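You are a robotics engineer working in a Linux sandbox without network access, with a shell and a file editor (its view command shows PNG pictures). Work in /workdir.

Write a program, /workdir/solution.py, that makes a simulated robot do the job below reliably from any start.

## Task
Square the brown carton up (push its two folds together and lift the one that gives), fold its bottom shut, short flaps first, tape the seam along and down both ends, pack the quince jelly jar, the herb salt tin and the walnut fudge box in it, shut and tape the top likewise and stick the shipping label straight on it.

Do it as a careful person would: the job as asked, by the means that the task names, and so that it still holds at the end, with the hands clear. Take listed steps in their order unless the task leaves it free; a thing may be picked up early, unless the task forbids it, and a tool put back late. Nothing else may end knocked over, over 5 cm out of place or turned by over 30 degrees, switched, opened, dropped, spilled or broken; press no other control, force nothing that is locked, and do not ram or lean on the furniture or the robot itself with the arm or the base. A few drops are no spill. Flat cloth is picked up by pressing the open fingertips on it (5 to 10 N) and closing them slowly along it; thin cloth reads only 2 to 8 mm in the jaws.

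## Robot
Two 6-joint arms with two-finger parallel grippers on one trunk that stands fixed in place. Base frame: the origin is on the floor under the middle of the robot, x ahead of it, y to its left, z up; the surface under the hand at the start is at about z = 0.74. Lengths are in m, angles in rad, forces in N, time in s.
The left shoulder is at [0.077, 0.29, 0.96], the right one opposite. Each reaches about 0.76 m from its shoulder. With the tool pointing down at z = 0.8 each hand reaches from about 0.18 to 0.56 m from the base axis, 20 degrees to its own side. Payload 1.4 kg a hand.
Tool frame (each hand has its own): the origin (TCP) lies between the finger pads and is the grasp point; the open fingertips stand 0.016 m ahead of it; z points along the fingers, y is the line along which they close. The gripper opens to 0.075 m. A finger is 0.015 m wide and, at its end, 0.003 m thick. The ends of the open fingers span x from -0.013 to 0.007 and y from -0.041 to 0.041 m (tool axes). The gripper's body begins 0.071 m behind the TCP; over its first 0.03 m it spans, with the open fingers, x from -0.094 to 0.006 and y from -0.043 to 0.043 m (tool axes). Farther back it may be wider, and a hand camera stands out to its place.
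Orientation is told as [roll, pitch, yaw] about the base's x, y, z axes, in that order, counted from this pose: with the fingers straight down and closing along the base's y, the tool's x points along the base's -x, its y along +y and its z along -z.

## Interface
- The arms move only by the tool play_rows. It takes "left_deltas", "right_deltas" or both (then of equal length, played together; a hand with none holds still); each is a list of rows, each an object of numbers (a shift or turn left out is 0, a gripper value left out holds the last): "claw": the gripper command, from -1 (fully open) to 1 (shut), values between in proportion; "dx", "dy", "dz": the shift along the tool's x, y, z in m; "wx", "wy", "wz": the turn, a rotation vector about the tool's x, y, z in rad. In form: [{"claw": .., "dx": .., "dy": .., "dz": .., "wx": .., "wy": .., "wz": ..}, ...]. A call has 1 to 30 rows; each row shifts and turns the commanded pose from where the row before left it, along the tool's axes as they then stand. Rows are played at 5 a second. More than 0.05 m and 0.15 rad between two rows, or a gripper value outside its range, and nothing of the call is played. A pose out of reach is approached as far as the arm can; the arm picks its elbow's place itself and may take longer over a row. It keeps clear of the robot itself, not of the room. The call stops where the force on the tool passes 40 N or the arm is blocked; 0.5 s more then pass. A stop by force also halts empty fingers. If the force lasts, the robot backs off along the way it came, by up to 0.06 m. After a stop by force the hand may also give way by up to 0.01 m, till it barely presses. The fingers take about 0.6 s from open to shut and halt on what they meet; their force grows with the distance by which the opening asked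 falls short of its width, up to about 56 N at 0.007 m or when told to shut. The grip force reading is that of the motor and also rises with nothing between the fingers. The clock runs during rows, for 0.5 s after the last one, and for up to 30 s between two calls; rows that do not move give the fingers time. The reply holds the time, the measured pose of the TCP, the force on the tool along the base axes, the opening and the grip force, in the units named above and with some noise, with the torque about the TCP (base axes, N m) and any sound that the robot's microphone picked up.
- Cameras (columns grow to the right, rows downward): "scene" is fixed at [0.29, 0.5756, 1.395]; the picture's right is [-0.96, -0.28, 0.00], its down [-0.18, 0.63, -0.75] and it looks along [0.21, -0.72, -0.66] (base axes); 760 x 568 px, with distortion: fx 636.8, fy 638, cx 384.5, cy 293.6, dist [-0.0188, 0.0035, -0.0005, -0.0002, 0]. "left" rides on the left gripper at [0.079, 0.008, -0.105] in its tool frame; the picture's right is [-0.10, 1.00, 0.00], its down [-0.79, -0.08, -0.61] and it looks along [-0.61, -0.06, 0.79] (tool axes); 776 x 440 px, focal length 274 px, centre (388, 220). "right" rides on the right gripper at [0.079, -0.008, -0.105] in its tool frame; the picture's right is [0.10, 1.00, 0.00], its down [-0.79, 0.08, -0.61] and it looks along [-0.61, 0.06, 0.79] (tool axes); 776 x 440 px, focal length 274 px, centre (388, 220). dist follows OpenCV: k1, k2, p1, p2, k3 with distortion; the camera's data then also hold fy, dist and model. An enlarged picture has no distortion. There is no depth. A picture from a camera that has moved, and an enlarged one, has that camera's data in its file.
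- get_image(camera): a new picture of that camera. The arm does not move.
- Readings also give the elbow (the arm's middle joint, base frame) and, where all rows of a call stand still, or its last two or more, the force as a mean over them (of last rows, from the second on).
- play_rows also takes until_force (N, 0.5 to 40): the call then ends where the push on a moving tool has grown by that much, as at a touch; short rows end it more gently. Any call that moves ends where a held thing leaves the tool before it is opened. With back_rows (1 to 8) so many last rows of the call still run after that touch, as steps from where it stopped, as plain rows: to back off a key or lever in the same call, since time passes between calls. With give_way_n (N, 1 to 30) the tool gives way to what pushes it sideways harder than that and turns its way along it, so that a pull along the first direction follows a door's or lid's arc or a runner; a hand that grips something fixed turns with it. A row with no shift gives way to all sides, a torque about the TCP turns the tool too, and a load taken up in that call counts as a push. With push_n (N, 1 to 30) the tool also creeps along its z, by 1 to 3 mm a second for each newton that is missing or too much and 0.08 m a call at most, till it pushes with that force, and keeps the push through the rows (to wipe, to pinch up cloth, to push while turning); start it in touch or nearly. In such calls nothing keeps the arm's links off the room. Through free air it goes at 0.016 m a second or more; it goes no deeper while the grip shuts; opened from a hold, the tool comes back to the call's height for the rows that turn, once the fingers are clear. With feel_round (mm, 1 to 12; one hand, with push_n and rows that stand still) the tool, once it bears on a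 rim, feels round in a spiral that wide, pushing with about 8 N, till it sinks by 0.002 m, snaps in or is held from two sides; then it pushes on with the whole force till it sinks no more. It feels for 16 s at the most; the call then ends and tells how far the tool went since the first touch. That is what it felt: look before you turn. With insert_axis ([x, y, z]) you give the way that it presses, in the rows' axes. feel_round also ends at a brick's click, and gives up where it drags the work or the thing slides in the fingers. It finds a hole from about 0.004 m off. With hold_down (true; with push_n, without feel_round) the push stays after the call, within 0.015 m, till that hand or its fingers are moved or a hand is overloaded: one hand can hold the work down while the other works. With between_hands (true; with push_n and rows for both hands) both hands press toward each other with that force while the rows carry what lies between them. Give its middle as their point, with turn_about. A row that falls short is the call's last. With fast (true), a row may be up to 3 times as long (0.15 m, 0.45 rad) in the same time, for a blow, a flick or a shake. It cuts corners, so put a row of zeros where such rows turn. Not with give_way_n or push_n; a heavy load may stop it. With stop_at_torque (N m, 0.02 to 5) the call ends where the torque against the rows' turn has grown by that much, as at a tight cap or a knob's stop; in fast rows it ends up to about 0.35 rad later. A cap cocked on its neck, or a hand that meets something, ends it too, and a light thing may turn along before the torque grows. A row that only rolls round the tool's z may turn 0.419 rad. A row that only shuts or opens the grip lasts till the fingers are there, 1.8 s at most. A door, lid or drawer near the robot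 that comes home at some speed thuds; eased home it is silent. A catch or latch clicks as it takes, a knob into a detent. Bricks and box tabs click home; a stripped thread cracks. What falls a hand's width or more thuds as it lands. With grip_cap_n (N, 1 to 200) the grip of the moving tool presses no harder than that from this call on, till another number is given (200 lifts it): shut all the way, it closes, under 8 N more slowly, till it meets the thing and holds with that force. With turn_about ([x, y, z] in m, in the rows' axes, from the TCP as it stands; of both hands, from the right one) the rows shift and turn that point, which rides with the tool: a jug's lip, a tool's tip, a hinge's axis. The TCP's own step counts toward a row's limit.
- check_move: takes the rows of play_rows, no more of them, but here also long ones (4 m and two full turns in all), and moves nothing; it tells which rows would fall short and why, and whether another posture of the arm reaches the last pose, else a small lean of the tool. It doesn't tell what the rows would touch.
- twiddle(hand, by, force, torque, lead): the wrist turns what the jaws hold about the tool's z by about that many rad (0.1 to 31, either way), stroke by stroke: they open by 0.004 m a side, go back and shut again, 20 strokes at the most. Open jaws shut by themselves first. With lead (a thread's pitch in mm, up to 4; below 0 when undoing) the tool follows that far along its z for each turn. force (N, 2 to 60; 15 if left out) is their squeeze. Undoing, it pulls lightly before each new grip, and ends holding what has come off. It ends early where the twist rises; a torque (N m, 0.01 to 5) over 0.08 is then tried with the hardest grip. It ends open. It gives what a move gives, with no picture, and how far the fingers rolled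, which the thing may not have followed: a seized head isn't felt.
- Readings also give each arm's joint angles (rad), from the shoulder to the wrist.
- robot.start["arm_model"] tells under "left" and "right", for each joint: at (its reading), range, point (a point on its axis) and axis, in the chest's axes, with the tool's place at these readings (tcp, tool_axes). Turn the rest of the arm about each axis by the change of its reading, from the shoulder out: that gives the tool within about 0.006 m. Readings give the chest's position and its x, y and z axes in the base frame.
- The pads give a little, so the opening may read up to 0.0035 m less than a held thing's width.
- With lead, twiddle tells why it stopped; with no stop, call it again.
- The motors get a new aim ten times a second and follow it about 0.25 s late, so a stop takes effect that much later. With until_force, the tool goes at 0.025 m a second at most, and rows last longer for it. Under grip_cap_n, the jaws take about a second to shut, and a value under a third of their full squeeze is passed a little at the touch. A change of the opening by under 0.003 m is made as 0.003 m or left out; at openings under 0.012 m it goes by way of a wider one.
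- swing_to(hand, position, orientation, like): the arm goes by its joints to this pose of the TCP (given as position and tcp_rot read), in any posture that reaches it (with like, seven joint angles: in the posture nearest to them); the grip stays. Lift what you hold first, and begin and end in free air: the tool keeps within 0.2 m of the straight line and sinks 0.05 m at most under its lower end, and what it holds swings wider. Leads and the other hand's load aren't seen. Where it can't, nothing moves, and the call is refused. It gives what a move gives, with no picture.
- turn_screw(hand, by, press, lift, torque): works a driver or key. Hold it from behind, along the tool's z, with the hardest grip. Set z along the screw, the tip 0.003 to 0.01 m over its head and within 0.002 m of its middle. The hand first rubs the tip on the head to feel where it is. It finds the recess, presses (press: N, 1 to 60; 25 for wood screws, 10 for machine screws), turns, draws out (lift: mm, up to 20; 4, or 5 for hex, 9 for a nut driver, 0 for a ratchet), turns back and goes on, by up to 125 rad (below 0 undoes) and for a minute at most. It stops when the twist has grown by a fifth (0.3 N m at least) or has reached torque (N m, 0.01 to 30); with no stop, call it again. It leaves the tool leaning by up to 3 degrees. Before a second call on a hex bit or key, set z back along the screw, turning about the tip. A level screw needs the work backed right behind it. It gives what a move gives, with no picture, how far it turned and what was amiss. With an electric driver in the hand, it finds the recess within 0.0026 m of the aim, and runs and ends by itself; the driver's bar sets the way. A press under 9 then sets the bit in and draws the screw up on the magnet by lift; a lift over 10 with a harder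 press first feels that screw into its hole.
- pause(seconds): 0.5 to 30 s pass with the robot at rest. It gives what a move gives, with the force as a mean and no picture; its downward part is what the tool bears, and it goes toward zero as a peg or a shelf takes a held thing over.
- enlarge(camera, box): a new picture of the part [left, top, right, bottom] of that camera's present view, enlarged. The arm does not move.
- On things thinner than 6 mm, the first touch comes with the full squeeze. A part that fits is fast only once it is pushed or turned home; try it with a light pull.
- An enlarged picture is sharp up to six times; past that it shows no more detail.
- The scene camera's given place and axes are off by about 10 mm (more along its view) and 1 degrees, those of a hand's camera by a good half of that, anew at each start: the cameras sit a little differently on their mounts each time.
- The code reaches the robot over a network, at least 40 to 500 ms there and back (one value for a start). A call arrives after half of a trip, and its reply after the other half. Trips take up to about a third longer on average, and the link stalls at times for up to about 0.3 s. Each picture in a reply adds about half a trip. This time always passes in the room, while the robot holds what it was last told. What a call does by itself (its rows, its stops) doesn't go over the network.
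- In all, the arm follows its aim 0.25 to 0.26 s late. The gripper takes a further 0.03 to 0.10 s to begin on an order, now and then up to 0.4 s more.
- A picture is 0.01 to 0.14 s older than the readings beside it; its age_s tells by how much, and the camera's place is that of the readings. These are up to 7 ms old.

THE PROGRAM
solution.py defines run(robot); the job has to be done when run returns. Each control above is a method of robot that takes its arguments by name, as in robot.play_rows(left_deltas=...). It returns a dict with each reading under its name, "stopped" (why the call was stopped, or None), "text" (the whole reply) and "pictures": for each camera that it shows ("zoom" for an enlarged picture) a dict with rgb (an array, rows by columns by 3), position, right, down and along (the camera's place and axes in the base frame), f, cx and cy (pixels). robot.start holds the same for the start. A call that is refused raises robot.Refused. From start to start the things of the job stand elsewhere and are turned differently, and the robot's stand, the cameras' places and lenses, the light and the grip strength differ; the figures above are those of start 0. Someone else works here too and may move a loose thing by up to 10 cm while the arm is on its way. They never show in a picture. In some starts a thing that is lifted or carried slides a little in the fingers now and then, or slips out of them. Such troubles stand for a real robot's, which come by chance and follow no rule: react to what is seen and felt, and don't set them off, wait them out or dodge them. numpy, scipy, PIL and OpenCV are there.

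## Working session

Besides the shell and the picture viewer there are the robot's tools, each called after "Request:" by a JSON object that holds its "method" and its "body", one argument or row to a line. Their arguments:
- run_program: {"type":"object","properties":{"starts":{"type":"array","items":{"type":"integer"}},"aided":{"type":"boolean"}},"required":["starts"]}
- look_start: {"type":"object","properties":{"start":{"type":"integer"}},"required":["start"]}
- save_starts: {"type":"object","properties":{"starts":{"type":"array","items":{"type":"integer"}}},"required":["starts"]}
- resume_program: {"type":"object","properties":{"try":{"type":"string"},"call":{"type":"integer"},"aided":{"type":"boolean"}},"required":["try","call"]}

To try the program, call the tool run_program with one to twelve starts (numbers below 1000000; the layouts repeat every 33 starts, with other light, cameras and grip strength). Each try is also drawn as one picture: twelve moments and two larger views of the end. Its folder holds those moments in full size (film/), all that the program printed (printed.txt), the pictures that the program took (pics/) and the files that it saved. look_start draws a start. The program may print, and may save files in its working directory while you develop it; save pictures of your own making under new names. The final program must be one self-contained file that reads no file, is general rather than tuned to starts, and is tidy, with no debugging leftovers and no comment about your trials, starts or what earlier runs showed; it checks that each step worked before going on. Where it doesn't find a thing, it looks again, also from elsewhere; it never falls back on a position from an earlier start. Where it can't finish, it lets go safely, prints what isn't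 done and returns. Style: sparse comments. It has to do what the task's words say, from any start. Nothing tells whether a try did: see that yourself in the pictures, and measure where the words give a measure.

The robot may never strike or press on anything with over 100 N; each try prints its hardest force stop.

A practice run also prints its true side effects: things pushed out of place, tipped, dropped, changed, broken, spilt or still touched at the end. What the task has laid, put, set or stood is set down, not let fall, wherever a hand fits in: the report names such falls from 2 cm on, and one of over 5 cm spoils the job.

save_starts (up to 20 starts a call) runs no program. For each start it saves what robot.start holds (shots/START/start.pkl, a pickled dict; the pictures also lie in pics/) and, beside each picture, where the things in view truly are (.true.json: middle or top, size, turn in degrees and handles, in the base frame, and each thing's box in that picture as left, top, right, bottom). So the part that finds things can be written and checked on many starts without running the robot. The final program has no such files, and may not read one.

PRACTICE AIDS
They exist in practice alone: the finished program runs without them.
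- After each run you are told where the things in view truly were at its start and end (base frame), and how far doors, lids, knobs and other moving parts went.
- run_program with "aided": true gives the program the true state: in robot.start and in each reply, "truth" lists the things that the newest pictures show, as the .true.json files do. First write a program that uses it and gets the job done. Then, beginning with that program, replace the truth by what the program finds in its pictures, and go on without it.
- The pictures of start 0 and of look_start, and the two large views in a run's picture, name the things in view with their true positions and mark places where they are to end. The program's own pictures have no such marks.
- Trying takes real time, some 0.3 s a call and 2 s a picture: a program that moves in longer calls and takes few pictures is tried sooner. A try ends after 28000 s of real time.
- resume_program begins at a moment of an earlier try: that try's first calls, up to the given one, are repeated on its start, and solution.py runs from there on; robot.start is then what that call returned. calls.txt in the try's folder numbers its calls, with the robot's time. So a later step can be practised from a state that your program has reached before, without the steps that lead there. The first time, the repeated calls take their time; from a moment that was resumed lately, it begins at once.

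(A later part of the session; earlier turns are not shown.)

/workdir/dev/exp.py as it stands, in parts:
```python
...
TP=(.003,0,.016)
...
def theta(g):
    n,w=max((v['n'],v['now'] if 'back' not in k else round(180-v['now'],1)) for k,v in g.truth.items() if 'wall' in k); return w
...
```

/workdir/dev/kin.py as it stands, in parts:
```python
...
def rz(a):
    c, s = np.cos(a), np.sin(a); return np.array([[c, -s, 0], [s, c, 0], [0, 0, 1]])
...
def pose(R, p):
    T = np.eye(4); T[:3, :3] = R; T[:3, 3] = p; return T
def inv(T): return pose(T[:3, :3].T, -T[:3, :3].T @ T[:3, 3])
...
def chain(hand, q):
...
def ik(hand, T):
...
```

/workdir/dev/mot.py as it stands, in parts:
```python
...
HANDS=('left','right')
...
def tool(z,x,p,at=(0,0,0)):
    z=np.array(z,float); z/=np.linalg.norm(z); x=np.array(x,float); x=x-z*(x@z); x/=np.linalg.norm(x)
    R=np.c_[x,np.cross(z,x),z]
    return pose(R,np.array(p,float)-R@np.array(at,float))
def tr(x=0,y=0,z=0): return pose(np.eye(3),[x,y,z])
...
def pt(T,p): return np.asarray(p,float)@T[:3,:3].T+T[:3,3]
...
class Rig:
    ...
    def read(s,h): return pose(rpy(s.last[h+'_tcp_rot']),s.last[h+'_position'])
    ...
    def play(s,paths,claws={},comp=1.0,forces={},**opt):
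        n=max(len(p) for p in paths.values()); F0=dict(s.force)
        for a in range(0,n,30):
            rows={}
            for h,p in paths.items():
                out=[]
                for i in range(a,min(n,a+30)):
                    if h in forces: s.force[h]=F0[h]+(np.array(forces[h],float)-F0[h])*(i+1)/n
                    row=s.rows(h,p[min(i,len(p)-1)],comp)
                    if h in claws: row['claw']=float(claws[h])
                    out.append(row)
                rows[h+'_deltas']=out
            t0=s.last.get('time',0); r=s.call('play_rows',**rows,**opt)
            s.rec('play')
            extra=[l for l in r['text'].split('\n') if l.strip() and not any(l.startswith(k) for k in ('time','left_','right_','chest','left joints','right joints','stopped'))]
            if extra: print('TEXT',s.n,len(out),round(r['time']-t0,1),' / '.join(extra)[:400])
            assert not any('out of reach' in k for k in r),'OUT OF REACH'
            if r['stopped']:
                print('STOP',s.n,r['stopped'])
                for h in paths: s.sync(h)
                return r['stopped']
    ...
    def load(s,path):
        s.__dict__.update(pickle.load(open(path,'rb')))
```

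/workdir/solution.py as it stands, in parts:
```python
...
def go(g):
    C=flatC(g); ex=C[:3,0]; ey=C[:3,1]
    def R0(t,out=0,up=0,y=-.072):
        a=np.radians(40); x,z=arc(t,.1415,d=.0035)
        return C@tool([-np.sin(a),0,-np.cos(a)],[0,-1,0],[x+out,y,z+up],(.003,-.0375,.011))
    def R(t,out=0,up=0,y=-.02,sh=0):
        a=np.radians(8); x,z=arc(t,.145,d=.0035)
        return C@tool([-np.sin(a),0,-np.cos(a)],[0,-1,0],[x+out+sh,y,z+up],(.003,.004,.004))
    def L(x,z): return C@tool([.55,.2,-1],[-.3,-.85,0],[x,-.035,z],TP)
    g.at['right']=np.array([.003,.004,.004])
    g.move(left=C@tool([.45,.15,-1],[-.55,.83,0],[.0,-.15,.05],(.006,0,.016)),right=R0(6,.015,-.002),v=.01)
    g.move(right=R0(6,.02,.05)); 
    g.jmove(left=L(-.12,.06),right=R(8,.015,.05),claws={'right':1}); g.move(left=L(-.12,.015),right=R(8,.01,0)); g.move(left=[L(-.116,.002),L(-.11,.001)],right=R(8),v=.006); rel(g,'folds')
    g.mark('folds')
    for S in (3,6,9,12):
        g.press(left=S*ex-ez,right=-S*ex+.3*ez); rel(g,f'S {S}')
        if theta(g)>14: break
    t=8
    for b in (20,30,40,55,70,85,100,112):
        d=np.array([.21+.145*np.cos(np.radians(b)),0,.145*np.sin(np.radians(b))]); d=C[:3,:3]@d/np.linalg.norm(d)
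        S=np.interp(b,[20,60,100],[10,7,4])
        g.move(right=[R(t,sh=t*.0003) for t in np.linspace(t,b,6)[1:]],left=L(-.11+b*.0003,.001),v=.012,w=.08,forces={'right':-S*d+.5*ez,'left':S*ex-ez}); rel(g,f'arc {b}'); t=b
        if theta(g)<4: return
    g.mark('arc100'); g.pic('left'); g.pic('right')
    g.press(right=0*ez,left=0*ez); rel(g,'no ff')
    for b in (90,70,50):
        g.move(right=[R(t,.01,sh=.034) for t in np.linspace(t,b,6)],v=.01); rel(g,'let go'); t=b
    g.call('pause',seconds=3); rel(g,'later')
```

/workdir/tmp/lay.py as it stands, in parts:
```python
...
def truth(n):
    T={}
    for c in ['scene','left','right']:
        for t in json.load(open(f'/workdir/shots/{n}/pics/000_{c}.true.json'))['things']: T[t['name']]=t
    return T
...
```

Request:
{"method": "resume_program", "body": {
  "try": "026_start3",
  "call": 24,
  "aided": true
}}

```text
start 3: the program ran to its end; ended at 82 s after 42 calls; force stops 0; side effects: parcel left is still touched; picture: runs/027_start3/film.png
truly, at the start (base frame, m): brown carton middle [0.445, -0.167, 0.742], turned -90.0 degrees; quince jelly jar middle [0.446, 0.01, 0.777], turned -90.0 degrees; brown carton inside top [0.398, -0.167, 0.816], turned -90.0 degrees; herb salt tin middle [0.446, 0.11, 0.77], turned -90.0 degrees; walnut fudge box middle [0.317, 0.093, 0.758], turned 64.0 degrees; shipping label middle [0.559, 0.05, 0.815], turned -90.0 degrees; brown carton left bottom flap middle [0.359, -0.135, 0.748], turned to 0.0 degrees (shut 90.0, open 0.0); brown carton front bottom flap middle [0.355, -0.167, 0.742], turned to 0.0 degrees (shut 90.0, open 0.0); brown carton left wall middle [0.445, -0.135, 0.748], turned to 2.0 degrees (shut 90.0, open 0.0); brown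 carton back bottom flap middle [0.355, -0.312, 0.751], turned to 0.0 degrees (shut 90.0, open 0.0); brown carton right bottom flap middle [0.359, -0.345, 0.744], turned to -0.0 degrees (shut 90.0, open 0.0); brown carton back wall middle [0.445, -0.312, 0.751], turned to 178.0 degrees (shut 90.0, open 0.0); brown carton left top flap middle [0.532, -0.135, 0.748], turned to 0.0 degrees (shut 90.0, open 0.0); brown carton front top flap middle [0.536, -0.167, 0.742], turned to 0.0 degrees (shut 90.0, open 0.0); brown carton right wall middle [0.445, -0.345, 0.744], turned to 2.0 degrees (shut 90.0, open 0.0); label stand middle [0.589, 0.05, 0.777], turned -90.0 degrees
truly, at the end (base frame, m): brown carton middle [0.452, -0.115, 0.742], turned -93.0 degrees; quince jelly jar middle [0.446, 0.017, 0.777], turned -83.0 degrees; brown carton inside top [0.405, -0.113, 0.816], turned -93.0 degrees; herb salt tin middle [0.446, 0.11, 0.77], turned -90.0 degrees; walnut fudge box middle [0.317, 0.093, 0.758], turned 64.0 degrees; shipping label middle [0.559, 0.05, 0.815], turned -90.0 degrees; brown carton left wall middle [0.454, -0.083, 0.748], turned to 2.0 degrees (shut 90.0, open 0.0); brown carton left bottom flap middle [0.368, -0.078, 0.748], turned to 0.1 degrees (shut 90.0, open 0.0); brown carton front bottom flap middle [0.362, -0.11, 0.742], turned to 0.1 degrees (shut 90.0, open 0.0); brown carton left top flap middle [0.54, -0.088, 0.748], turned to 0.0 degrees (shut 90.0, open 0.0); brown carton front top flap middle [0.542, -0.121, 0.742], turned to 0.0 degrees (shut 90.0, open 0.0); red tape gun middle [0.464, -0.54, 0.769], turned 0.0 degrees; brown carton right wall middle [0.442, -0.293, 0.744], turned to 2.0 degrees (shut 90.0, open 0.0); brown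 carton back wall middle [0.444, -0.26, 0.751], turned to 178.0 degrees (shut 90.0, open 0.0); brown carton back bottom flap middle [0.354, -0.255, 0.751], turned to -0.0 degrees (shut 90.0, open 0.0); brown carton right bottom flap middle [0.356, -0.287, 0.745], turned to 0.4 degrees (shut 90.0, open 0.0)
truly, parts that move: brown carton left bottom flap turns from 90 (shut) to 0 (open) degrees: 0 at the start, 0 to 0.1 on the way, 0.1 at the end; brown carton front bottom flap turns from 90 (shut) to 0 (open) degrees: 0 at the start, -1.2 to 0.1 on the way, 0.1 at the end; brown carton left wall turns from 90 (shut) to 0 (open) degrees: 2 at the start, 2 to 25.8 on the way, 2 at the end; brown carton back bottom flap turns from 90 (shut) to 0 (open) degrees: 0 at the start, 0 to 0 on the way, -0 at the end; brown carton right bottom flap turns from 90 (shut) to 0 (open) degrees: -0 at the start, -0.1 to 0.9 on the way, 0.4 at the end; brown carton back wall turns from 90 (shut) to 0 (open) degrees: 178 at the start, 154.2 to 178 on the way, 178 at the end; brown carton left top flap turns from 90 (shut) to 0 (open) degrees: 0 at the start, 0 to 0 on the way, 0 at the end; brown carton front top flap turns from 90 (shut) to 0 (open) degrees: 0 at the start, 0 to 0 on the way, 0 at the end
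[30] folds l:[-104  -34   15] e=[ 5  1 14] r:[252 -22   5] e=[ 0 -2 -3] c [ 0.447 -0.167  0.74 ] [  0   0 -90] wall 7.8 
MARK folds call 30
[32] S 3 l:[-91 -36  14] e=[ 9  1 13] r:[250 -23   5] e=[-11  -2  -3] c [ 0.449 -0.157  0.74 ] [  0   0 -90] wall 7.3 
[34] S 6 l:[-65 -41  17] e=[19  0 17] r:[250 -23   6] e=[-25  -5  -3] c [ 0.451 -0.142  0.741] [  0   0 -91] wall 7.0 
[36] S 9 l:[-25 -41  25] e=[42  2 24] r:[250 -23   8] e=[-40  -9   0] c [ 0.452 -0.127  0.741] [  0   0 -92] wall 7.0 
[38] S 12 l:[  2 -43  34] e=[57  0 31] r:[249 -24  11] e=[-51 -12   2] c [ 0.453 -0.117  0.74 ] [  0   0 -93] wall 7.5 
[40] arc 20 l:[  7 -41  37] e=[55  2 34] r:[249 -24  36] e=[-51 -15  -2] c [ 0.452 -0.116  0.74 ] [  0   0 -93] wall 5.2 
[42] arc 30 l:[  7 -39  35] e=[52  3 32] r:[246 -21  59] e=[-47 -12  -3] c [ 0.452 -0.116  0.74 ] [  0   0 -93] wall 5.2 
[44] arc 40 l:[  4 -40  31] e=[47  2 29] r:[240 -19  79] e=[-42 -10  -3] c [ 0.452 -0.116  0.74 ] [  0   0 -93] wall 5.2 
[46] arc 55 l:[  3 -40  27] e=[41  2 25] r:[224 -18 102] e=[-36  -8  -6] c [ 0.452 -0.116  0.74 ] [  0   0 -93] wall 5.2 
[48] arc 70 l:[  3 -40  23] e=[37  2 21] r:[203 -17 121] e=[-28  -5  -5] c [ 0.452 -0.116  0.74 ] [  0   0 -93] wall 5.2 
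[50] arc 85 l:[  0 -40  18] e=[29  1 17] r:[177 -19 129] e=[-23  -5  -6] c [ 0.452 -0.116  0.74 ] [  0   0 -93] wall 5.2 
[52] arc 100 l:[ -1 -40  16] e=[24  2 15] r:[150 -19 129] e=[-17  -3  -6] c [ 0.452 -0.116  0.74 ] [  0   0 -93] wall 5.0 
[54] arc 112 l:[ -1 -40  14] e=[21  2 13] r:[126 -20 123] e=[-15  -3  -4] c [ 0.452 -0.116  0.74 ] [  0   0 -93] wall 4.1 
MARK arc100 call 54
[58] no ff l:[-10 -40  10] e=[12  1  9] r:[135 -19 121] e=[-7 -2 -5] c [ 0.452 -0.115  0.74 ] [  0   0 -93] wall 2.0 
[60] let go l:[-11 -40  10] e=[11  1  9] r:[204 -15 132] e=[-3 -1 -4] c [ 0.452 -0.116  0.74 ] [  0   0 -93] wall 2.0 
[62] let go l:[-11 -40  10] e=[11  1  9] r:[256 -10 127] e=[0 0 1] c [ 0.452 -0.116  0.74 ] [  0   0 -93] wall 2.0 
[64] let go l:[-11 -40  10] e=[11  1  9] r:[300  -5 100] e=[0 2 0] c [ 0.452 -0.116  0.74 ] [  0   0 -93] wall 2.0 
[66] later l:[-11 -40  10] e=[11  1  9] r:[300  -5 100] e=[0 2 0] c [ 0.452 -0.116  0.74 ] [  0   0 -93] wall 2.0
```

```bash
cd /workdir; cat dev/col.py; cat dev/vis.py; cat tmp/lay.py; python3 - <<'E'
import sys; sys.path.insert(0,'/workdir/tmp')
import json
T={}
for c in ['scene','left','right']:
    for t in json.load(open(f'/workdir/shots/3/pics/000_{c}.true.json'))['things']: T[t['name']]=t
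for k,t in T.items():
    if 'flap' in k and 'front bottom' not in k: continue
    print({a:b for a,b in t.items() if a!='box'})
E
```

```text
from vis import *
def boxpts(lo,hi,step=.012):
    g=[np.linspace(a,b,max(2,int((b-a)/step)+1)) for a,b in zip(lo,hi)]
    P=np.stack(np.meshgrid(*g,indexing='ij'),-1).reshape(-1,3)
    return P[((np.isclose(P,lo))|(np.isclose(P,hi))).any(1)]
def parts(width=.075):
    F=np.vstack([[[x,s*(width/2+t*u),z] for x,z,t in PROFILE for u in (0,1)] for s in (-1,1)])
    a=np.linspace(0,6.28,12,endpoint=False)
    return dict(finger=F,body=boxpts([-.095,-.042,-.086],[.007,.042,-.062]),cyl=np.array([[-.044+.029*np.cos(t),.029*np.sin(t),z] for t in a for z in np.arange(-.086,-.2,-.015)]),
      cam=boxpts([.077,-.011,-.132],[.099,.011,-.11]),stalk=np.array([[x,0,-.122] for x in np.arange(-.02,.08,.01)]))
import cv2
from scipy.ndimage import map_coordinates
from mot import *
TABLE=0.74
def project(p,X,T=None):
    Y=pt(inv(p['T'] if T is None else T),X); z=np.maximum(Y[...,2:],1e-3)
    return Y[...,:2]/z*p['f']+[p['cx'],p['cy']]
def rays(p,uv,T=None):
    T=p['T'] if T is None else T; uv=np.asarray(uv,float)
    d=np.concatenate([(uv-[p['cx'],p['cy']])/p['f'],np.ones(uv.shape[:-1]+(1,))],-1)
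    return d@T[:3,:3].T
def onplane(p,uv,z):
    d=rays(p,uv); o=p['T'][:3,3]; return o+d*((z-o[2])/np.minimum(d[...,2:],-1e-3))
def undist(p):
    if p.get('dist') is None: return p
    K=np.array([[p['f'],0,p['cx']],[0,p.get('fy',p['f']),p['cy']],[0,0,1]]); K2=K.copy(); K2[1,1]=p['f']
    q=dict(p); q['rgb']=cv2.undistort(p['rgb'],K,np.array(p['dist'],float),None,K2); q['dist']=None; return q
def topdown(p,z,box,res=.002):
    xs=np.arange(box[0],box[2],res); ys=np.arange(box[1],box[3],res)
    G=np.stack(np.broadcast_arrays(xs[:,None],ys[None],z),-1); uv=project(p,G).astype(np.float32)
    return cv2.remap(p['rgb'],uv[...,0],uv[...,1],cv2.INTER_LINEAR)

# ---- hand shape
PROFILE=np.array([[.007,.016,.003],[-.002,.016,.003],[.007,0,.005],[-.018,0,.005],[.007,-.02,.012],[-.038,-.02,.012],[.007,-.037,.02],[-.057,-.037,.02],[.007,-.052,.025],[-.093,-.052,.025],[.007,-.066,.025],[-.093,-.066,.025]])
def corners(lo,hi): return np.array([[x,y,z] for x in (lo[0],hi[0]) for y in (lo[1],hi[1]) for z in (lo[2],hi[2])])
def hand_parts(width):
    parts=[]
    for s in (-1,1):
        for k in range(0,10,2):
            P=PROFILE[k:k+4]
            parts.append(np.array([[x,s*(width/2+t*u),z] for x,z,t in P for u in (0,1)]))
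    parts.append(corners([-.097,-.043,-.087],[.007,.043,-.060]))
    parts.append(corners([-.073,-.029,-.2],[-.015,.029,-.087]))
    return parts
def own_mask(p,hand,width,grow=9):
    m=np.zeros(p['rgb'].shape[:2],np.uint8); T=inv(p['T'])@p['hands'][hand]
    for P in hand_parts(width):
        Y=pt(T,P); Y=Y[Y[:,2]>.01]
        if len(Y)>2:
            uv=np.clip(Y[:,:2]/Y[:,2:]*p['f']+[p['cx'],p['cy']],-3000,3000)
            cv2.fillConvexPoly(m,cv2.convexHull(uv.astype(np.int32)),1)
    return cv2.dilate(m,np.ones((2*grow+1,)*2,np.uint8))>0

def solve(f,x,steps=4,eps=1e-5):
    """Gauss-Newton; f gives residuals in sigmas and the count of those that may be outliers."""
    x=np.array(x,float)
    for _ in range(steps):
        r,n=f(x); w=np.ones(len(r)); w[:n]=1/(1+r[:n]**2)
        J=np.array([f(x+eps*e)[0]-r for e in np.eye(len(x))]).T/eps
        x-=np.linalg.solve(J.T@(J*w[:,None]),J.T@(w*r))
    return x

def seg(a,b,n,step=.008):
    a,b=np.array(a,float),np.array(b,float); k=max(2,int(np.linalg.norm(b-a)/step))
    P=a+(b-a)*((np.arange(k)+.5)/k)[:,None]
    return np.c_[P,np.tile((b-a)/np.linalg.norm(b-a),(k,1)),np.tile(n,(k,1))]
def flat_edges():
    z=lambda x:.0075+.005*min(1,(x+.105)/.145)
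    E=[seg([-.105,-.046,z(-.105)],[-.105,.046,z(-.105)],[-1,0,0]),seg([.25,-.05,z(1)],[.25,.05,z(1)],[1,0,0])]
    for s in (-1,1):
        for x,n,y in ((-.1015,-1,.12),(.2465,1,.124)): E.append(seg([x,s*.057,z(x)],[x,s*y,z(x)],[n,0,0]))
        E.append(seg([-.098,s*.1225,z(-.098)],[.034,s*.1225,z(.034)],[0,s,0]))
        E.append(seg([.047,s*.1265,z(1)],[.243,s*.1265,z(1)],[0,s,0]))
    return np.vstack(E)
def moved(E,T): return np.c_[pt(T,E[:,:3]),E[:,3:6]@T[:3,:3].T,E[:,6:9]@T[:3,:3].T]
def find_edges(p,F,E,reach,least,signed=True):
    """Strongest step of F across each model edge: (index, pixel, outward normal)."""
    uv=project(p,E[:,:3]); t=project(p,E[:,:3]+E[:,3:6]*.001)-uv; t/=np.linalg.norm(t,axis=1)[:,None]+1e-9
    n=t[:,::-1]*[1,-1]; n*=np.where(((project(p,E[:,:3]+E[:,6:9]*.001)-uv)*n).sum(1)<0,-1,1)[:,None]
    s=np.arange(-reach-1,reach+1.01,.5)
    G=uv[:,None,None]+s[None,:,None,None]*n[:,None,None]+np.arange(-2,3)[None,None,:,None]*t[:,None,None]
    V=map_coordinates(F,[G[...,1],G[...,0]],order=1,cval=np.nan).mean(2)
    D=V[:,:-4]-V[:,4:]
    if not signed: D=np.abs(D)
    seen=np.isfinite(D[:,D.shape[1]//2]); D=np.nan_to_num(D)
    k=np.clip((D*(1-.4*(s[2:-2]/reach)**2)).argmax(1),1,D.shape[1]-2); i=np.arange(len(D))
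    a,b,c=D[i,k-1],D[i,k],D[i,k+1]
    ok=seen&(b>least)&(b>=a)&(b>=c)&(a!=0)&(c!=0)
    off=s[k+2]+.25*(a-c)/np.minimum(a-2*b+c,-1e-9)
    return np.flatnonzero(ok),(uv+off[:,None]*n)[ok],n[ok],seen
def logred(p):
    F=np.log(cv2.GaussianBlur(p['rgb'][...,0].astype(np.float32),(0,0),.6)+8); F[p['mask']]=np.nan; return F
def planar(x,z=TABLE): return pose(rz(x[2]),[x[0],x[1],z])

SIGMA=np.r_[np.radians([.7,.8,1,1.5,2,4]),[.006]*3,np.radians([.5]*3)]
def camera_of(p,y):
    return fk(p['cam'],p['q']+y[:6])@pose(rotv(y[9:12]),y[6:9])@p['mount']
def matches(pics):
    sift=cv2.SIFT_create(1500,contrastThreshold=0.012); K=[];D=[];out=[]
    for p in pics:
        k,d=sift.detectAndCompute(cv2.cvtColor(p['rgb'],cv2.COLOR_RGB2GRAY),(~p['mask']).astype(np.uint8))
        K.append(rays(p,np.array([x.pt for x in k])-.25+PIX,np.eye(4))); D.append(np.sqrt(d/d.sum(1,keepdims=True)))
    for i in range(len(pics)):
        for j in range(i):
            S=D[i]@D[j].T; o=np.argpartition(-S,1,axis=1)[:,:2]; r=np.arange(len(S))
            d=2-2*S[r[:,None],o]
            a=np.flatnonzero((d[:,0]<.6*d[:,1])&(S.argmax(0)[o[:,0]]==r)); u,v=K[i][a],K[j][o[a,0]]
            ok=np.abs(skew(pics[i]['T'],pics[j]['T'],u,v))<.15; u,v=u[ok],v[ok]
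            if len(u)<12: continue
            _,m=cv2.findEssentialMat(u[:,:2],v[:,:2],np.eye(3),cv2.RANSAC,.999,1.2/pics[i]['f'])
            if m is not None and m.sum()>=10:
                k=np.flatnonzero(m); k=k[::1+len(k)//60]; out.append((i,j,u[k],v[k]))
    return out
PIX=0.0
def skew(A,B,u,v):
    u=u@A[:3,:3].T; v=v@B[:3,:3].T; t=B[:3,3]-A[:3,3]
    a,b=np.cross(t,u),np.cross(t,v)
    return (a*v).sum(1)/np.sqrt((a*a+b*b).sum(1))
def nudge(T,v): return T@pose(rotv(v[3:]),v[:3])
def calibrate(pics,M,x,rounds,carton,fix=0):
    """x: joint offsets and camera mount of each arm, then the flat carton's x, y and yaw."""
    E=flat_edges(); N=len(pics); col={'left':0,'right':12}; e=1e-6; I=np.eye(6)*e; x=x.copy()
    loose=np.r_[[.0007]*3,[.002]*3]
    for sigma,reach in rounds:
        terms=[]
        for i,j,u,v in M:
            terms.append(((i,j),lambda A,B,u=u,v=v:skew(A,B,u,v)*pics[0]['f'],.6))
        for i,p in enumerate(pics if carton else []):
            W=moved(E,planar(x[24:])); d=W[:,:3]-p['T'][:3,3]
            far=np.flatnonzero((d*W[:,6:]).sum(1)/np.linalg.norm(d,axis=1)>-.12)
            k,uv,n,_=find_edges(p,logred(p),W[far],reach,.12)
            terms.append(((i,N),lambda A,B,p=p,P=E[far[k],:3],uv=uv,n=n:((project(p,pt(B,P),A)-uv)*n).sum(1),.5))
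        for _ in range(2):
            C=[p['T'] for p in pics]+[planar(x[24:])]
            H=np.zeros((6*N+30,)*2); g=np.zeros(6*N+30); left=[]
            def add(idx,J,r,w): H[np.ix_(idx,idx)]+=J.T@(J*w[:,None]); g[idx]+=J.T@(w*r)
            for (i,j),f,share in terms:
                r=f(C[i],C[j]); left.append(np.abs(r))
                J=np.array([f(nudge(C[i],d),C[j])-r for d in I]+[f(C[i],nudge(C[j],d))-r for d in I]).T/e
                add(np.r_[6*i:6*i+6,6*j:6*j+6],J,r,share/(sigma**2+r*r))
            for i,p in enumerate(pics):
                k=col[p['cam']]; y=x[k:k+12]
                def miss(y): D=inv(camera_of(p,y))@C[i]; return np.r_[D[:3,3],logr(D[:3,:3])]
                r=miss(y); J=np.c_[np.eye(6),np.array([miss(y+d)-r for d in np.eye(12)*e]).T/e]
                add(np.r_[6*i:6*i+6,6*N+6+k:6*N+18+k],J,r,loose**-2)
            add(np.r_[6*N+6:6*N+30],np.eye(24),x[:24],np.tile(SIGMA,2)**-2)
            add(np.r_[6*N:6*N+6],np.eye(6),np.zeros(6),np.array([1+fix,1+fix,1e12,1e12,1e12,1+fix]))
            d=-np.linalg.solve(H,g)
            for i,p in enumerate(pics): p['T']=nudge(p['T'],d[6*i:6*i+6])
            x[:24]+=d[6*N+6:]; x[24:26]+=C[N][:2,:2]@d[6*N:6*N+2]; x[26]+=d[6*N+5]
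    a=np.concatenate(left[:len(M)]); b=np.concatenate(left[len(M):]) if carton else np.zeros(1)
    return x,(np.median(a),np.median(b),len(a),len(b))
import sys,json; sys.path.insert(0,'/workdir/dev')
from vis import *
def truth(n):
    T={}
    for c in ['scene','left','right']:
        for t in json.load(open(f'/workdir/shots/{n}/pics/000_{c}.true.json'))['things']: T[t['name']]=t
    return T
if __name__=='__main__':
  ims=[]; S=230
  for n in range(33):
    T=truth(n); im=np.full((int(.95*S),int(1.25*S),3),255,np.uint8)
    px=lambda P:np.round(np.c_[(.5-P[:,1])*S,(.9-P[:,0])*S]).astype(np.int32)
    def rect(c,yaw,lo,hi,col):
        P=pt(pose(rz(np.radians(yaw)),[c[0],c[1],0]),[[lo[0],lo[1],0],[hi[0],lo[1],0],[hi[0],hi[1],0],[lo[0],hi[1],0]]); cv2.fillPoly(im,[px(P)],col)
    rect((0,0),0,(-.05,-.38),(.16,.38),(200,200,200))
    for y in (.3,-.3): cv2.circle(im,tuple(px(np.array([[.06,y]]))[0].tolist()),4,(0,0,0),-1)
    for k,t in T.items():
        if k=='brown carton': rect(t['centre'],t['yaw'],(-.105,-.126),(.25,.126),(90,160,210)); rect(t['centre'],t['yaw'],(-.105,-.053),(.105,.053),(60,120,170))
        elif 'size' in t and 'centre' in t:
            col={'qu':(0,0,150),'he':(0,130,0),'wa':(150,0,120),'sh':(230,230,0),'la':(0,0,0),'re':(0,0,255)}.get(k[:2],(128,128,128)); s=np.array(t['size'][:2])/2
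            rect(t['centre'],t['yaw'],-s,s,col)
    cv2.putText(im,str(n),(4,16),0,.55,(0,0,0),1); cv2.rectangle(im,(0,0),im.shape[1::-1],(0,0,0),1); ims.append(im)
  ims+= [ims[0]*0]*2
  cv2.imwrite('tmp/a.png',np.vstack([np.hstack(ims[i:i+5]) for i in range(0,35,5)]))
{'name': 'brown carton', 'centre': [0.445, -0.167, 0.742], 'size': [0.21, 0.106, 0.004], 'yaw': -90.0, 'tilt': 0, 'foot_top_z': [0.74, 0.743]}
{'name': 'quince jelly jar', 'centre': [0.446, 0.01, 0.777], 'size': [0.054, 0.054, 0.075], 'yaw': -90.0, 'tilt': 0, 'foot_top_z': [0.74, 0.815]}
{'name': 'brown carton inside', 'top': [0.398, -0.167, 0.816], 'size': [0.198, 0.133], 'yaw': -90.0}
{'name': 'herb salt tin', 'centre': [0.446, 0.11, 0.77], 'size': [0.052, 0.052, 0.06], 'yaw': -90.0, 'tilt': 0, 'foot_top_z': [0.74, 0.8]}
{'name': 'walnut fudge box', 'centre': [0.317, 0.093, 0.758], 'size': [0.11, 0.05, 0.036], 'yaw': 64.0, 'tilt': 0, 'foot_top_z': [0.74, 0.776]}
{'name': 'shipping label', 'centre': [0.559, 0.05, 0.815], 'size': [0.064, 0.1, 0.0], 'yaw': -90.0, 'tilt': 0, 'foot_top_z': [0.814, 0.816]}
{'name': 'brown carton front bottom flap', 'centre': [0.355, -0.167, 0.742], 'handles': [[0.327, -0.133, 0.742]], 'moves': 'turns', 'axis': [0.0, 1.0, 0.0], 'pivot': [0.392, -0.167, 0.742], 'now': 0.0, 'shut_open': [90.0, 0.0]}
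{'name': 'brown carton left wall', 'centre': [0.445, -0.135, 0.748], 'moves': 'turns', 'axis': [-1.0, 0.0, 0.0], 'pivot': [0.445, -0.207, 0.749], 'now': 2.0, 'shut_open': [90.0, 0.0]}
{'name': 'brown carton back wall', 'centre': [0.445, -0.312, 0.751], 'moves': 'turns', 'axis': [-1.0, 0.0, 0.0], 'pivot': [0.445, -0.417, 0.749], 'now': 178.0, 'shut_open': [90.0, 0.0]}
{'name': 'brown carton right wall', 'centre': [0.445, -0.345, 0.744], 'moves': 'turns', 'axis': [-1.0, 0.0, 0.0], 'pivot': [0.445, -0.272, 0.743], 'now': 2.0, 'shut_open': [90.0, 0.0]}
{'name': 'label stand', 'centre': [0.589, 0.05, 0.777], 'size': [0.09, 0.105, 0.075], 'yaw': -90.0, 'tilt': 0, 'foot_top_z': [0.74, 0.815]}
```

```bash
cd /workdir; python3 tmp/lay.py; python3 - <<'E'
import sys; sys.path.insert(0,'/workdir/tmp')
from lay import *
import json
for n in range(33):
    T=truth(n); c=T['brown carton']; C=pose(rz(np.radians(c['yaw'])),[*c['centre'][:2],.74]); o=f"{n:2d} c=({c['centre'][0]:.2f},{c['centre'][1]:.2f},{c['yaw']:.0f})"
    for k in ('quince jelly jar','herb salt tin','walnut fudge box','label stand','red tape gun'):
        if k in T:
            p=pt(inv(C),T[k]['centre'])*1000; o+=f" {k.split()[-1][:3]}=({p[0]:.0f},{p[1]:.0f}"+(f",{(T[k]['yaw']-c['yaw']+180)%360-180:.0f})" if k[0] in 'wlr' else ')')
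    print(o)
print(truth(0).get('red tape gun'), [k for k in truth(0)])
E
```

```text
 0 c=(0.51,-0.10,-78) jar=(-200,-2) tin=(-330,50) box=(-312,-78,177) sta=(-220,172,-1) gun=(326,-81,90)
 1 c=(0.45,-0.07,-110) jar=(-179,-96) tin=(-263,-157) box=(-196,-249,-129) sta=(-224,42,39)
 2 c=(0.44,-0.18,-95) jar=(-215,-8) tin=(-318,0) box=(-247,-98,-6)
 3 c=(0.45,-0.17,-90) jar=(-177,1) tin=(-277,1) box=(-260,-128,154) sta=(-217,144,0)
 4 c=(0.49,-0.23,-78) jar=(-209,-18) tin=(-317,28) box=(-208,-126,-134) sta=(-169,131,-10) gun=(316,-107,76)
 5 c=(0.52,-0.19,-63) jar=(-265,89) tin=(-339,159) box=(-341,28,-12) gun=(308,-122,86)Traceback (most recent call last):
  File "<stdin>", line 5, in <module>
KeyError: 'brown carton'
```

View /workdir/tmp/a.png

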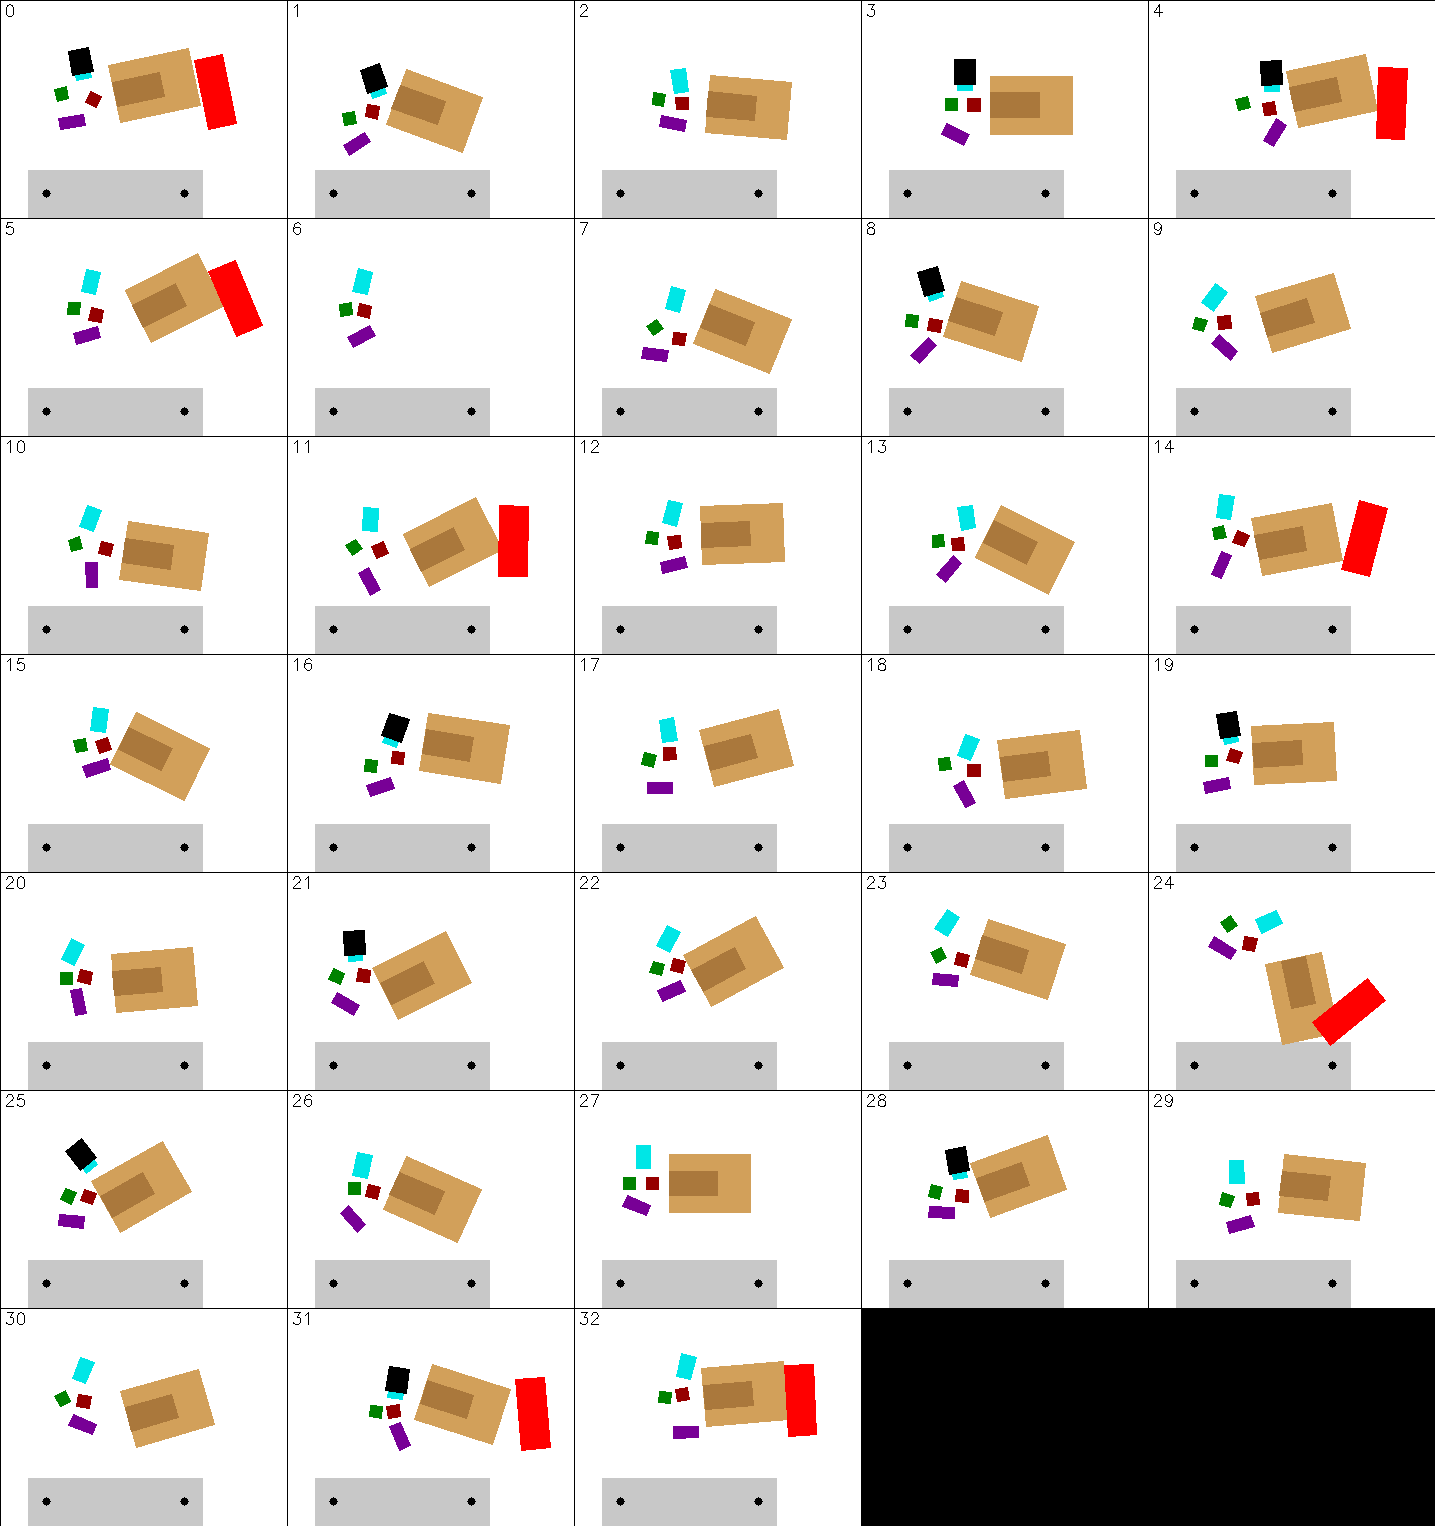

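```bash
cd /workdir; cat > dev/world.py <<'E'
from vis import *
from scipy.spatial import cKDTree
def shell(lo,hi,step):
    g=[np.linspace(a,b,max(2,int(round((b-a)/step))+1)) for a,b in zip(lo,hi)]
    P=np.stack(np.meshgrid(*g,indexing='ij'),-1).reshape(-1,3)
    return P[(np.isclose(P,lo)|np.isclose(P,hi)).any(1)]
def finger_points():
    Z=[.016,0,-.02,-.037,-.052,-.066]; out=[]
    for z in (.016,.008,0,-.01,-.02,-.03,-.04,-.052,-.064):
        lo=np.interp(-z,np.negative(Z),[-.002,-.018,-.038,-.057,-.093,-.093]); t=np.interp(-z,np.negative(Z),[.003,.005,.012,.02,.025,.025])
        out+=[[x,y,z] for x in np.linspace(lo,.007,2+int((.007-lo)/.016)) for y in (0,t)]
    return np.array(out)
FINGER=finger_points()
_a=np.linspace(0,2*np.pi,10,endpoint=False)
PALM=np.vstack([shell([-.095,-.042,-.086],[.007,.042,-.062],.02),[[-.044+.029*np.cos(t),.029*np.sin(t),z] for t in _a for z in np.arange(-.1,-.2,-.02)],
   shell([.077,-.019,-.132],[.099,.019,-.11],.02),[[x,0,-.122] for x in np.arange(-.01,.08,.015)]])
def hand_cloud(width):
    F=FINGER+[0,width/2,0]
    return np.vstack([F,F*[1,-1,1],PALM])
def arm_balls(hand,q):
    P=chain(hand,q)[1]; t=np.linspace(0,1,8)[:,None]
    return np.vstack([np.c_[P[1]+(P[2]-P[1])*t,np.full(8,.045)],np.c_[P[2]+(P[3]-P[2])*t,np.full(8,.04)],np.c_[P[3]+(P[4]-P[3])*t[::3],np.full(3,.04)]])
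def box(T,lo,hi):
    lo,hi=np.array(lo,float),np.array(hi,float); return ('box',inv(T@tr(*(lo+hi)/2)),(hi-lo)/2)
def cyl(T,r,z0,z1): return ('cyl',inv(T@tr(z=(z0+z1)/2)),np.array([r,(z1-z0)/2]))
def sdf(solid,P):
    kind,Ti,half=solid; Q=pt(Ti,P)
    d=np.abs(Q)-half if kind=='box' else np.stack([np.hypot(Q[...,0],Q[...,1]),np.abs(Q[...,2])],-1)-half
    return np.linalg.norm(np.maximum(d,0),axis=-1)+np.minimum(d.max(-1),0)
SLAB=box(np.eye(4),[-.2,-.39,.82],[.163,.39,.896])
def solids(truth):
    S={'slab':SLAB,'table':box(np.eye(4),[.24,-1,.7],[1,1,.74])}
    for k,t in truth.items():
        if 'size' in t and 'centre' in t and k not in('brown carton','shipping label','red tape gun'):
            T=pose(rz(np.radians(t['yaw'])),t['centre']); s=np.array(t['size'])/2
            S[k.split()[-1]]=cyl(T,s[0],-s[2],s[2]) if k[0] in 'qh' else box(T,-s,s)
    return S
def body_cloud(hand,T,width):
    H=pt(T,hand_cloud(width)); return np.vstack([np.c_[H,np.zeros(len(H))],arm_balls(hand,ik(hand,T)[0])[4:]])
def clearances(S,poses,widths):
    B={h:body_cloud(h,T,widths[h]) for h,T in poses.items()}; out={}
    for h,P in B.items():
        for k,s in S.items():
            Q=P[len(FINGER)*2:] if k=='table' else P
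            out[h[0]+'-'+k]=(sdf(s,Q[:,:3])-Q[:,3]).min()
    if len(B)==2:
        a,b=B.values(); out['arms']=(np.linalg.norm(a[:,None,:3]-b[None,:,:3],axis=2)-a[:,None,3]-b[None,:,3]).min()
    return out
E
python3 - <<'E'
import re
s=open('/workdir/dev/mot.py').read()
s=s.replace("        n=max(len(p) for p in paths.values()); F0=dict(s.force)\n","""        n=max(len(p) for p in paths.values()); F0=dict(s.force)
        if os.environ.get('DRY'):
            import world
            S=world.solids(s.truth); S.update(getattr(s,'solids',{})); w={h:(1-claws[h])*.0375 if h in claws else s.last[h+'_width'] for h in HANDS}; worst={}
            for i in range(n):
                for k,v in world.clearances(S,{h:paths[h][min(i,len(paths[h])-1)] if h in paths else s.aim[h] for h in HANDS},w).items(): worst[k]=min(worst.get(k,1),v)
            bad={k:round(v*1000) for k,v in worst.items() if v<.006}
            if bad: print('CLOSE',s.n+1,bad)
""")
open('/workdir/dev/mot.py','w').write(s)
s=open('/workdir/dev/exp.py').read().replace('from vis import *','from world import *')
open('/workdir/dev/exp.py','w').write(s)
E
cat > tmp/dry.sh <<'E'
#!/bin/bash
cd /workdir; cp solution.py /tmp/keep.py; sed -i 's/theta(g)<[0-9]*/0/' solution.py; python3 dev/dry.py ${1:-3} > /tmp/dry.txt 2>&1; cp /tmp/keep.py solution.py
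grep -E "^CLOSE|^NOTE" /tmp/dry.txt | cut -c1-200 | head -40; tail -${2:-1} /tmp/dry.txt | cut -c1-400
E
bash tmp/dry.sh
```

```text
CLOSE 27 {'l-jar': -10}
CLOSE 28 {'l-jar': -25}
CLOSE 29 {'l-jar': -24}
CLOSE 31 {'l-jar': -23}
CLOSE 33 {'l-jar': -23}
CLOSE 35 {'l-jar': -23}
CLOSE 37 {'l-jar': -23}
CLOSE 39 {'l-jar': -24}
CLOSE 41 {'l-jar': -23}
CLOSE 43 {'l-jar': -23}
CLOSE 45 {'l-jar': -23}
CLOSE 47 {'l-jar': -21}
CLOSE 49 {'l-jar': -20}
CLOSE 51 {'l-jar': -16}
CLOSE 53 {'l-jar': -13}
CLOSE 57 {'l-jar': -12}
CLOSE 59 {'l-jar': -12}
CLOSE 61 {'l-jar': -12}
CLOSE 63 {'l-jar': -12}
dry ok 43.899999999999984
```

```bash
cd /workdir; python3 - <<'E'
s=open('solution.py').read()
s=s.replace("def L(x,z): return C@tool([.55,.2,-1],[-.3,-.85,0],[x,-.035,z],TP)","def L(x,z,t=0): return C@tool([np.tan(np.radians(np.interp(t,[30,110],[12,50]))),.45,-1],[-.1,-.85,0],[x,-.035,z],TP)")
s=s.replace("sh=t*.0003","sh=(t-8)*.001").replace("left=L(-.11+b*.0003,.001)","left=[L(-.11+(t-8)*.001,.001,t) for t in np.linspace(t,b,6)[1:]]").replace("sh=.034","sh=.104")
s=s.replace("a=np.radians(8); x,z","a=np.radians(np.interp(t,[60,110],[8,25])); x,z")
s=s.replace("for b in (90,70,50):","for b in (100,85,70):")
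open('solution.py','w').write(s)
E
bash tmp/dry.sh
```

```text
CLOSE 27 {'l-jar': -1}
CLOSE 28 {'l-jar': -18}
CLOSE 29 {'l-jar': -20}
CLOSE 31 {'l-jar': -19}
CLOSE 33 {'l-jar': -19}
CLOSE 35 {'l-jar': -19}
CLOSE 37 {'l-jar': -19}
CLOSE 39 {'l-jar': -16}
CLOSE 41 {'l-jar': -9}
CLOSE 43 {'l-jar': -6}
CLOSE 45 {'l-jar': -3}
CLOSE 47 {'l-jar': -1}
CLOSE 49 {'l-jar': 5}
dry ok 42.300000000000004
```

```bash
cd /workdir; cat > tmp/s1.py <<'E'
import sys; sys.path[:0]=['/workdir/dev','/workdir/tmp']
from world import *; from lay import truth
T=truth(3); S=solids(T); C=pose(rz(-np.pi/2),[.447,-.167,.74]); out=[]
for lx in (0,.1,.2,.35):
  for ly in (.2,.45,.7,.9):
    for az in range(90,300,15):
        P=C@tool([lx,ly,-1],[np.cos(np.radians(az)),np.sin(np.radians(az)),0],[-.112,-.04,.001],(.003,0,.016))
        m=ik('left',P)[1]; c=clearances(S,{'left':P},{'left':0})
        if m>.1: out.append((round(min(c.values())*1000),lx,ly,az,round(m,2),min(c,key=c.get)))
for o in sorted(out)[::-1][:25]: print(o)
E
python3 tmp/s1.py
```

```text
(45, 0.2, 0.45, 150, np.float64(0.9), 'l-jar')
(45, 0.1, 0.2, 150, np.float64(0.74), 'l-jar')
(45, 0, 0.2, 150, np.float64(0.54), 'l-jar')
(44, 0.1, 0.45, 165, np.float64(0.95), 'l-jar')
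(44, 0.1, 0.45, 150, np.float64(0.93), 'l-table')
(44, 0.1, 0.2, 135, np.float64(0.63), 'l-jar')
(44, 0, 0.45, 180, np.float64(0.68), 'l-jar')
(44, 0, 0.45, 165, np.float64(0.75), 'l-jar')
(44, 0, 0.2, 165, np.float64(0.44), 'l-jar')
(44, 0, 0.2, 135, np.float64(0.65), 'l-jar')
(44, 0, 0.2, 120, np.float64(0.39), 'l-jar')
(43, 0.35, 0.45, 135, np.float64(0.62), 'l-table')
(43, 0.2, 0.2, 135, np.float64(0.6), 'l-jar')
(42, 0.1, 0.2, 120, np.float64(0.37), 'l-jar')
(42, 0, 0.7, 225, np.float64(0.89), 'l-box')
(41, 0.35, 0.45, 150, np.float64(0.85), 'l-jar')
(41, 0.2, 0.45, 165, np.float64(1.12), 'l-jar')
(41, 0, 0.7, 240, np.float64(0.93), 'l-jar')
(41, 0, 0.7, 195, np.float64(0.89), 'l-table')
(41, 0, 0.7, 180, np.float64(0.92), 'l-table')
(40, 0.2, 0.2, 150, np.float64(0.85), 'l-jar')
(40, 0.1, 0.7, 180, np.float64(1.08), 'l-table')
(40, 0.1, 0.2, 165, np.float64(0.64), 'l-jar')
(40, 0, 0.7, 210, np.float64(0.88), 'l-box')
(39, 0.2, 0.7, 180, np.float64(1.14), 'l-table')
```

```bash
cd /workdir; python3 - <<'E'
s=open('solution.py').read()
s=s.replace("def L(x,z,t=0): return C@tool([np.tan(np.radians(np.interp(t,[30,110],[12,50]))),.45,-1],[-.1,-.85,0],[x,-.035,z],TP)",
"""def L(x,z,t=0):
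        a=np.radians(np.interp(t,[20,60],[235,262])); return C@tool([np.tan(np.radians(np.interp(t,[25,110],[3,48]))),np.interp(t,[40,100],[.7,.5]),-1],[np.cos(a),np.sin(a),0],[x,-.035,z],TP)""")
open('solution.py','w').write(s)
E
bash tmp/dry.sh
```

```text
CLOSE 27 {'l-jar': 0}
CLOSE 28 {'l-jar': 0}
CLOSE 29 {'l-jar': 1}
dry ok 41.9
```

```bash
cd /workdir; sed -i 's/\[x,-.035,z\],TP)/[x,-.042,z],TP)/; s/\[.7,.5\]/[.8,.5]/; s/L(-.12,/L(-.117,/g' solution.py; bash tmp/dry.sh
```

```text
dry ok 41.9
```

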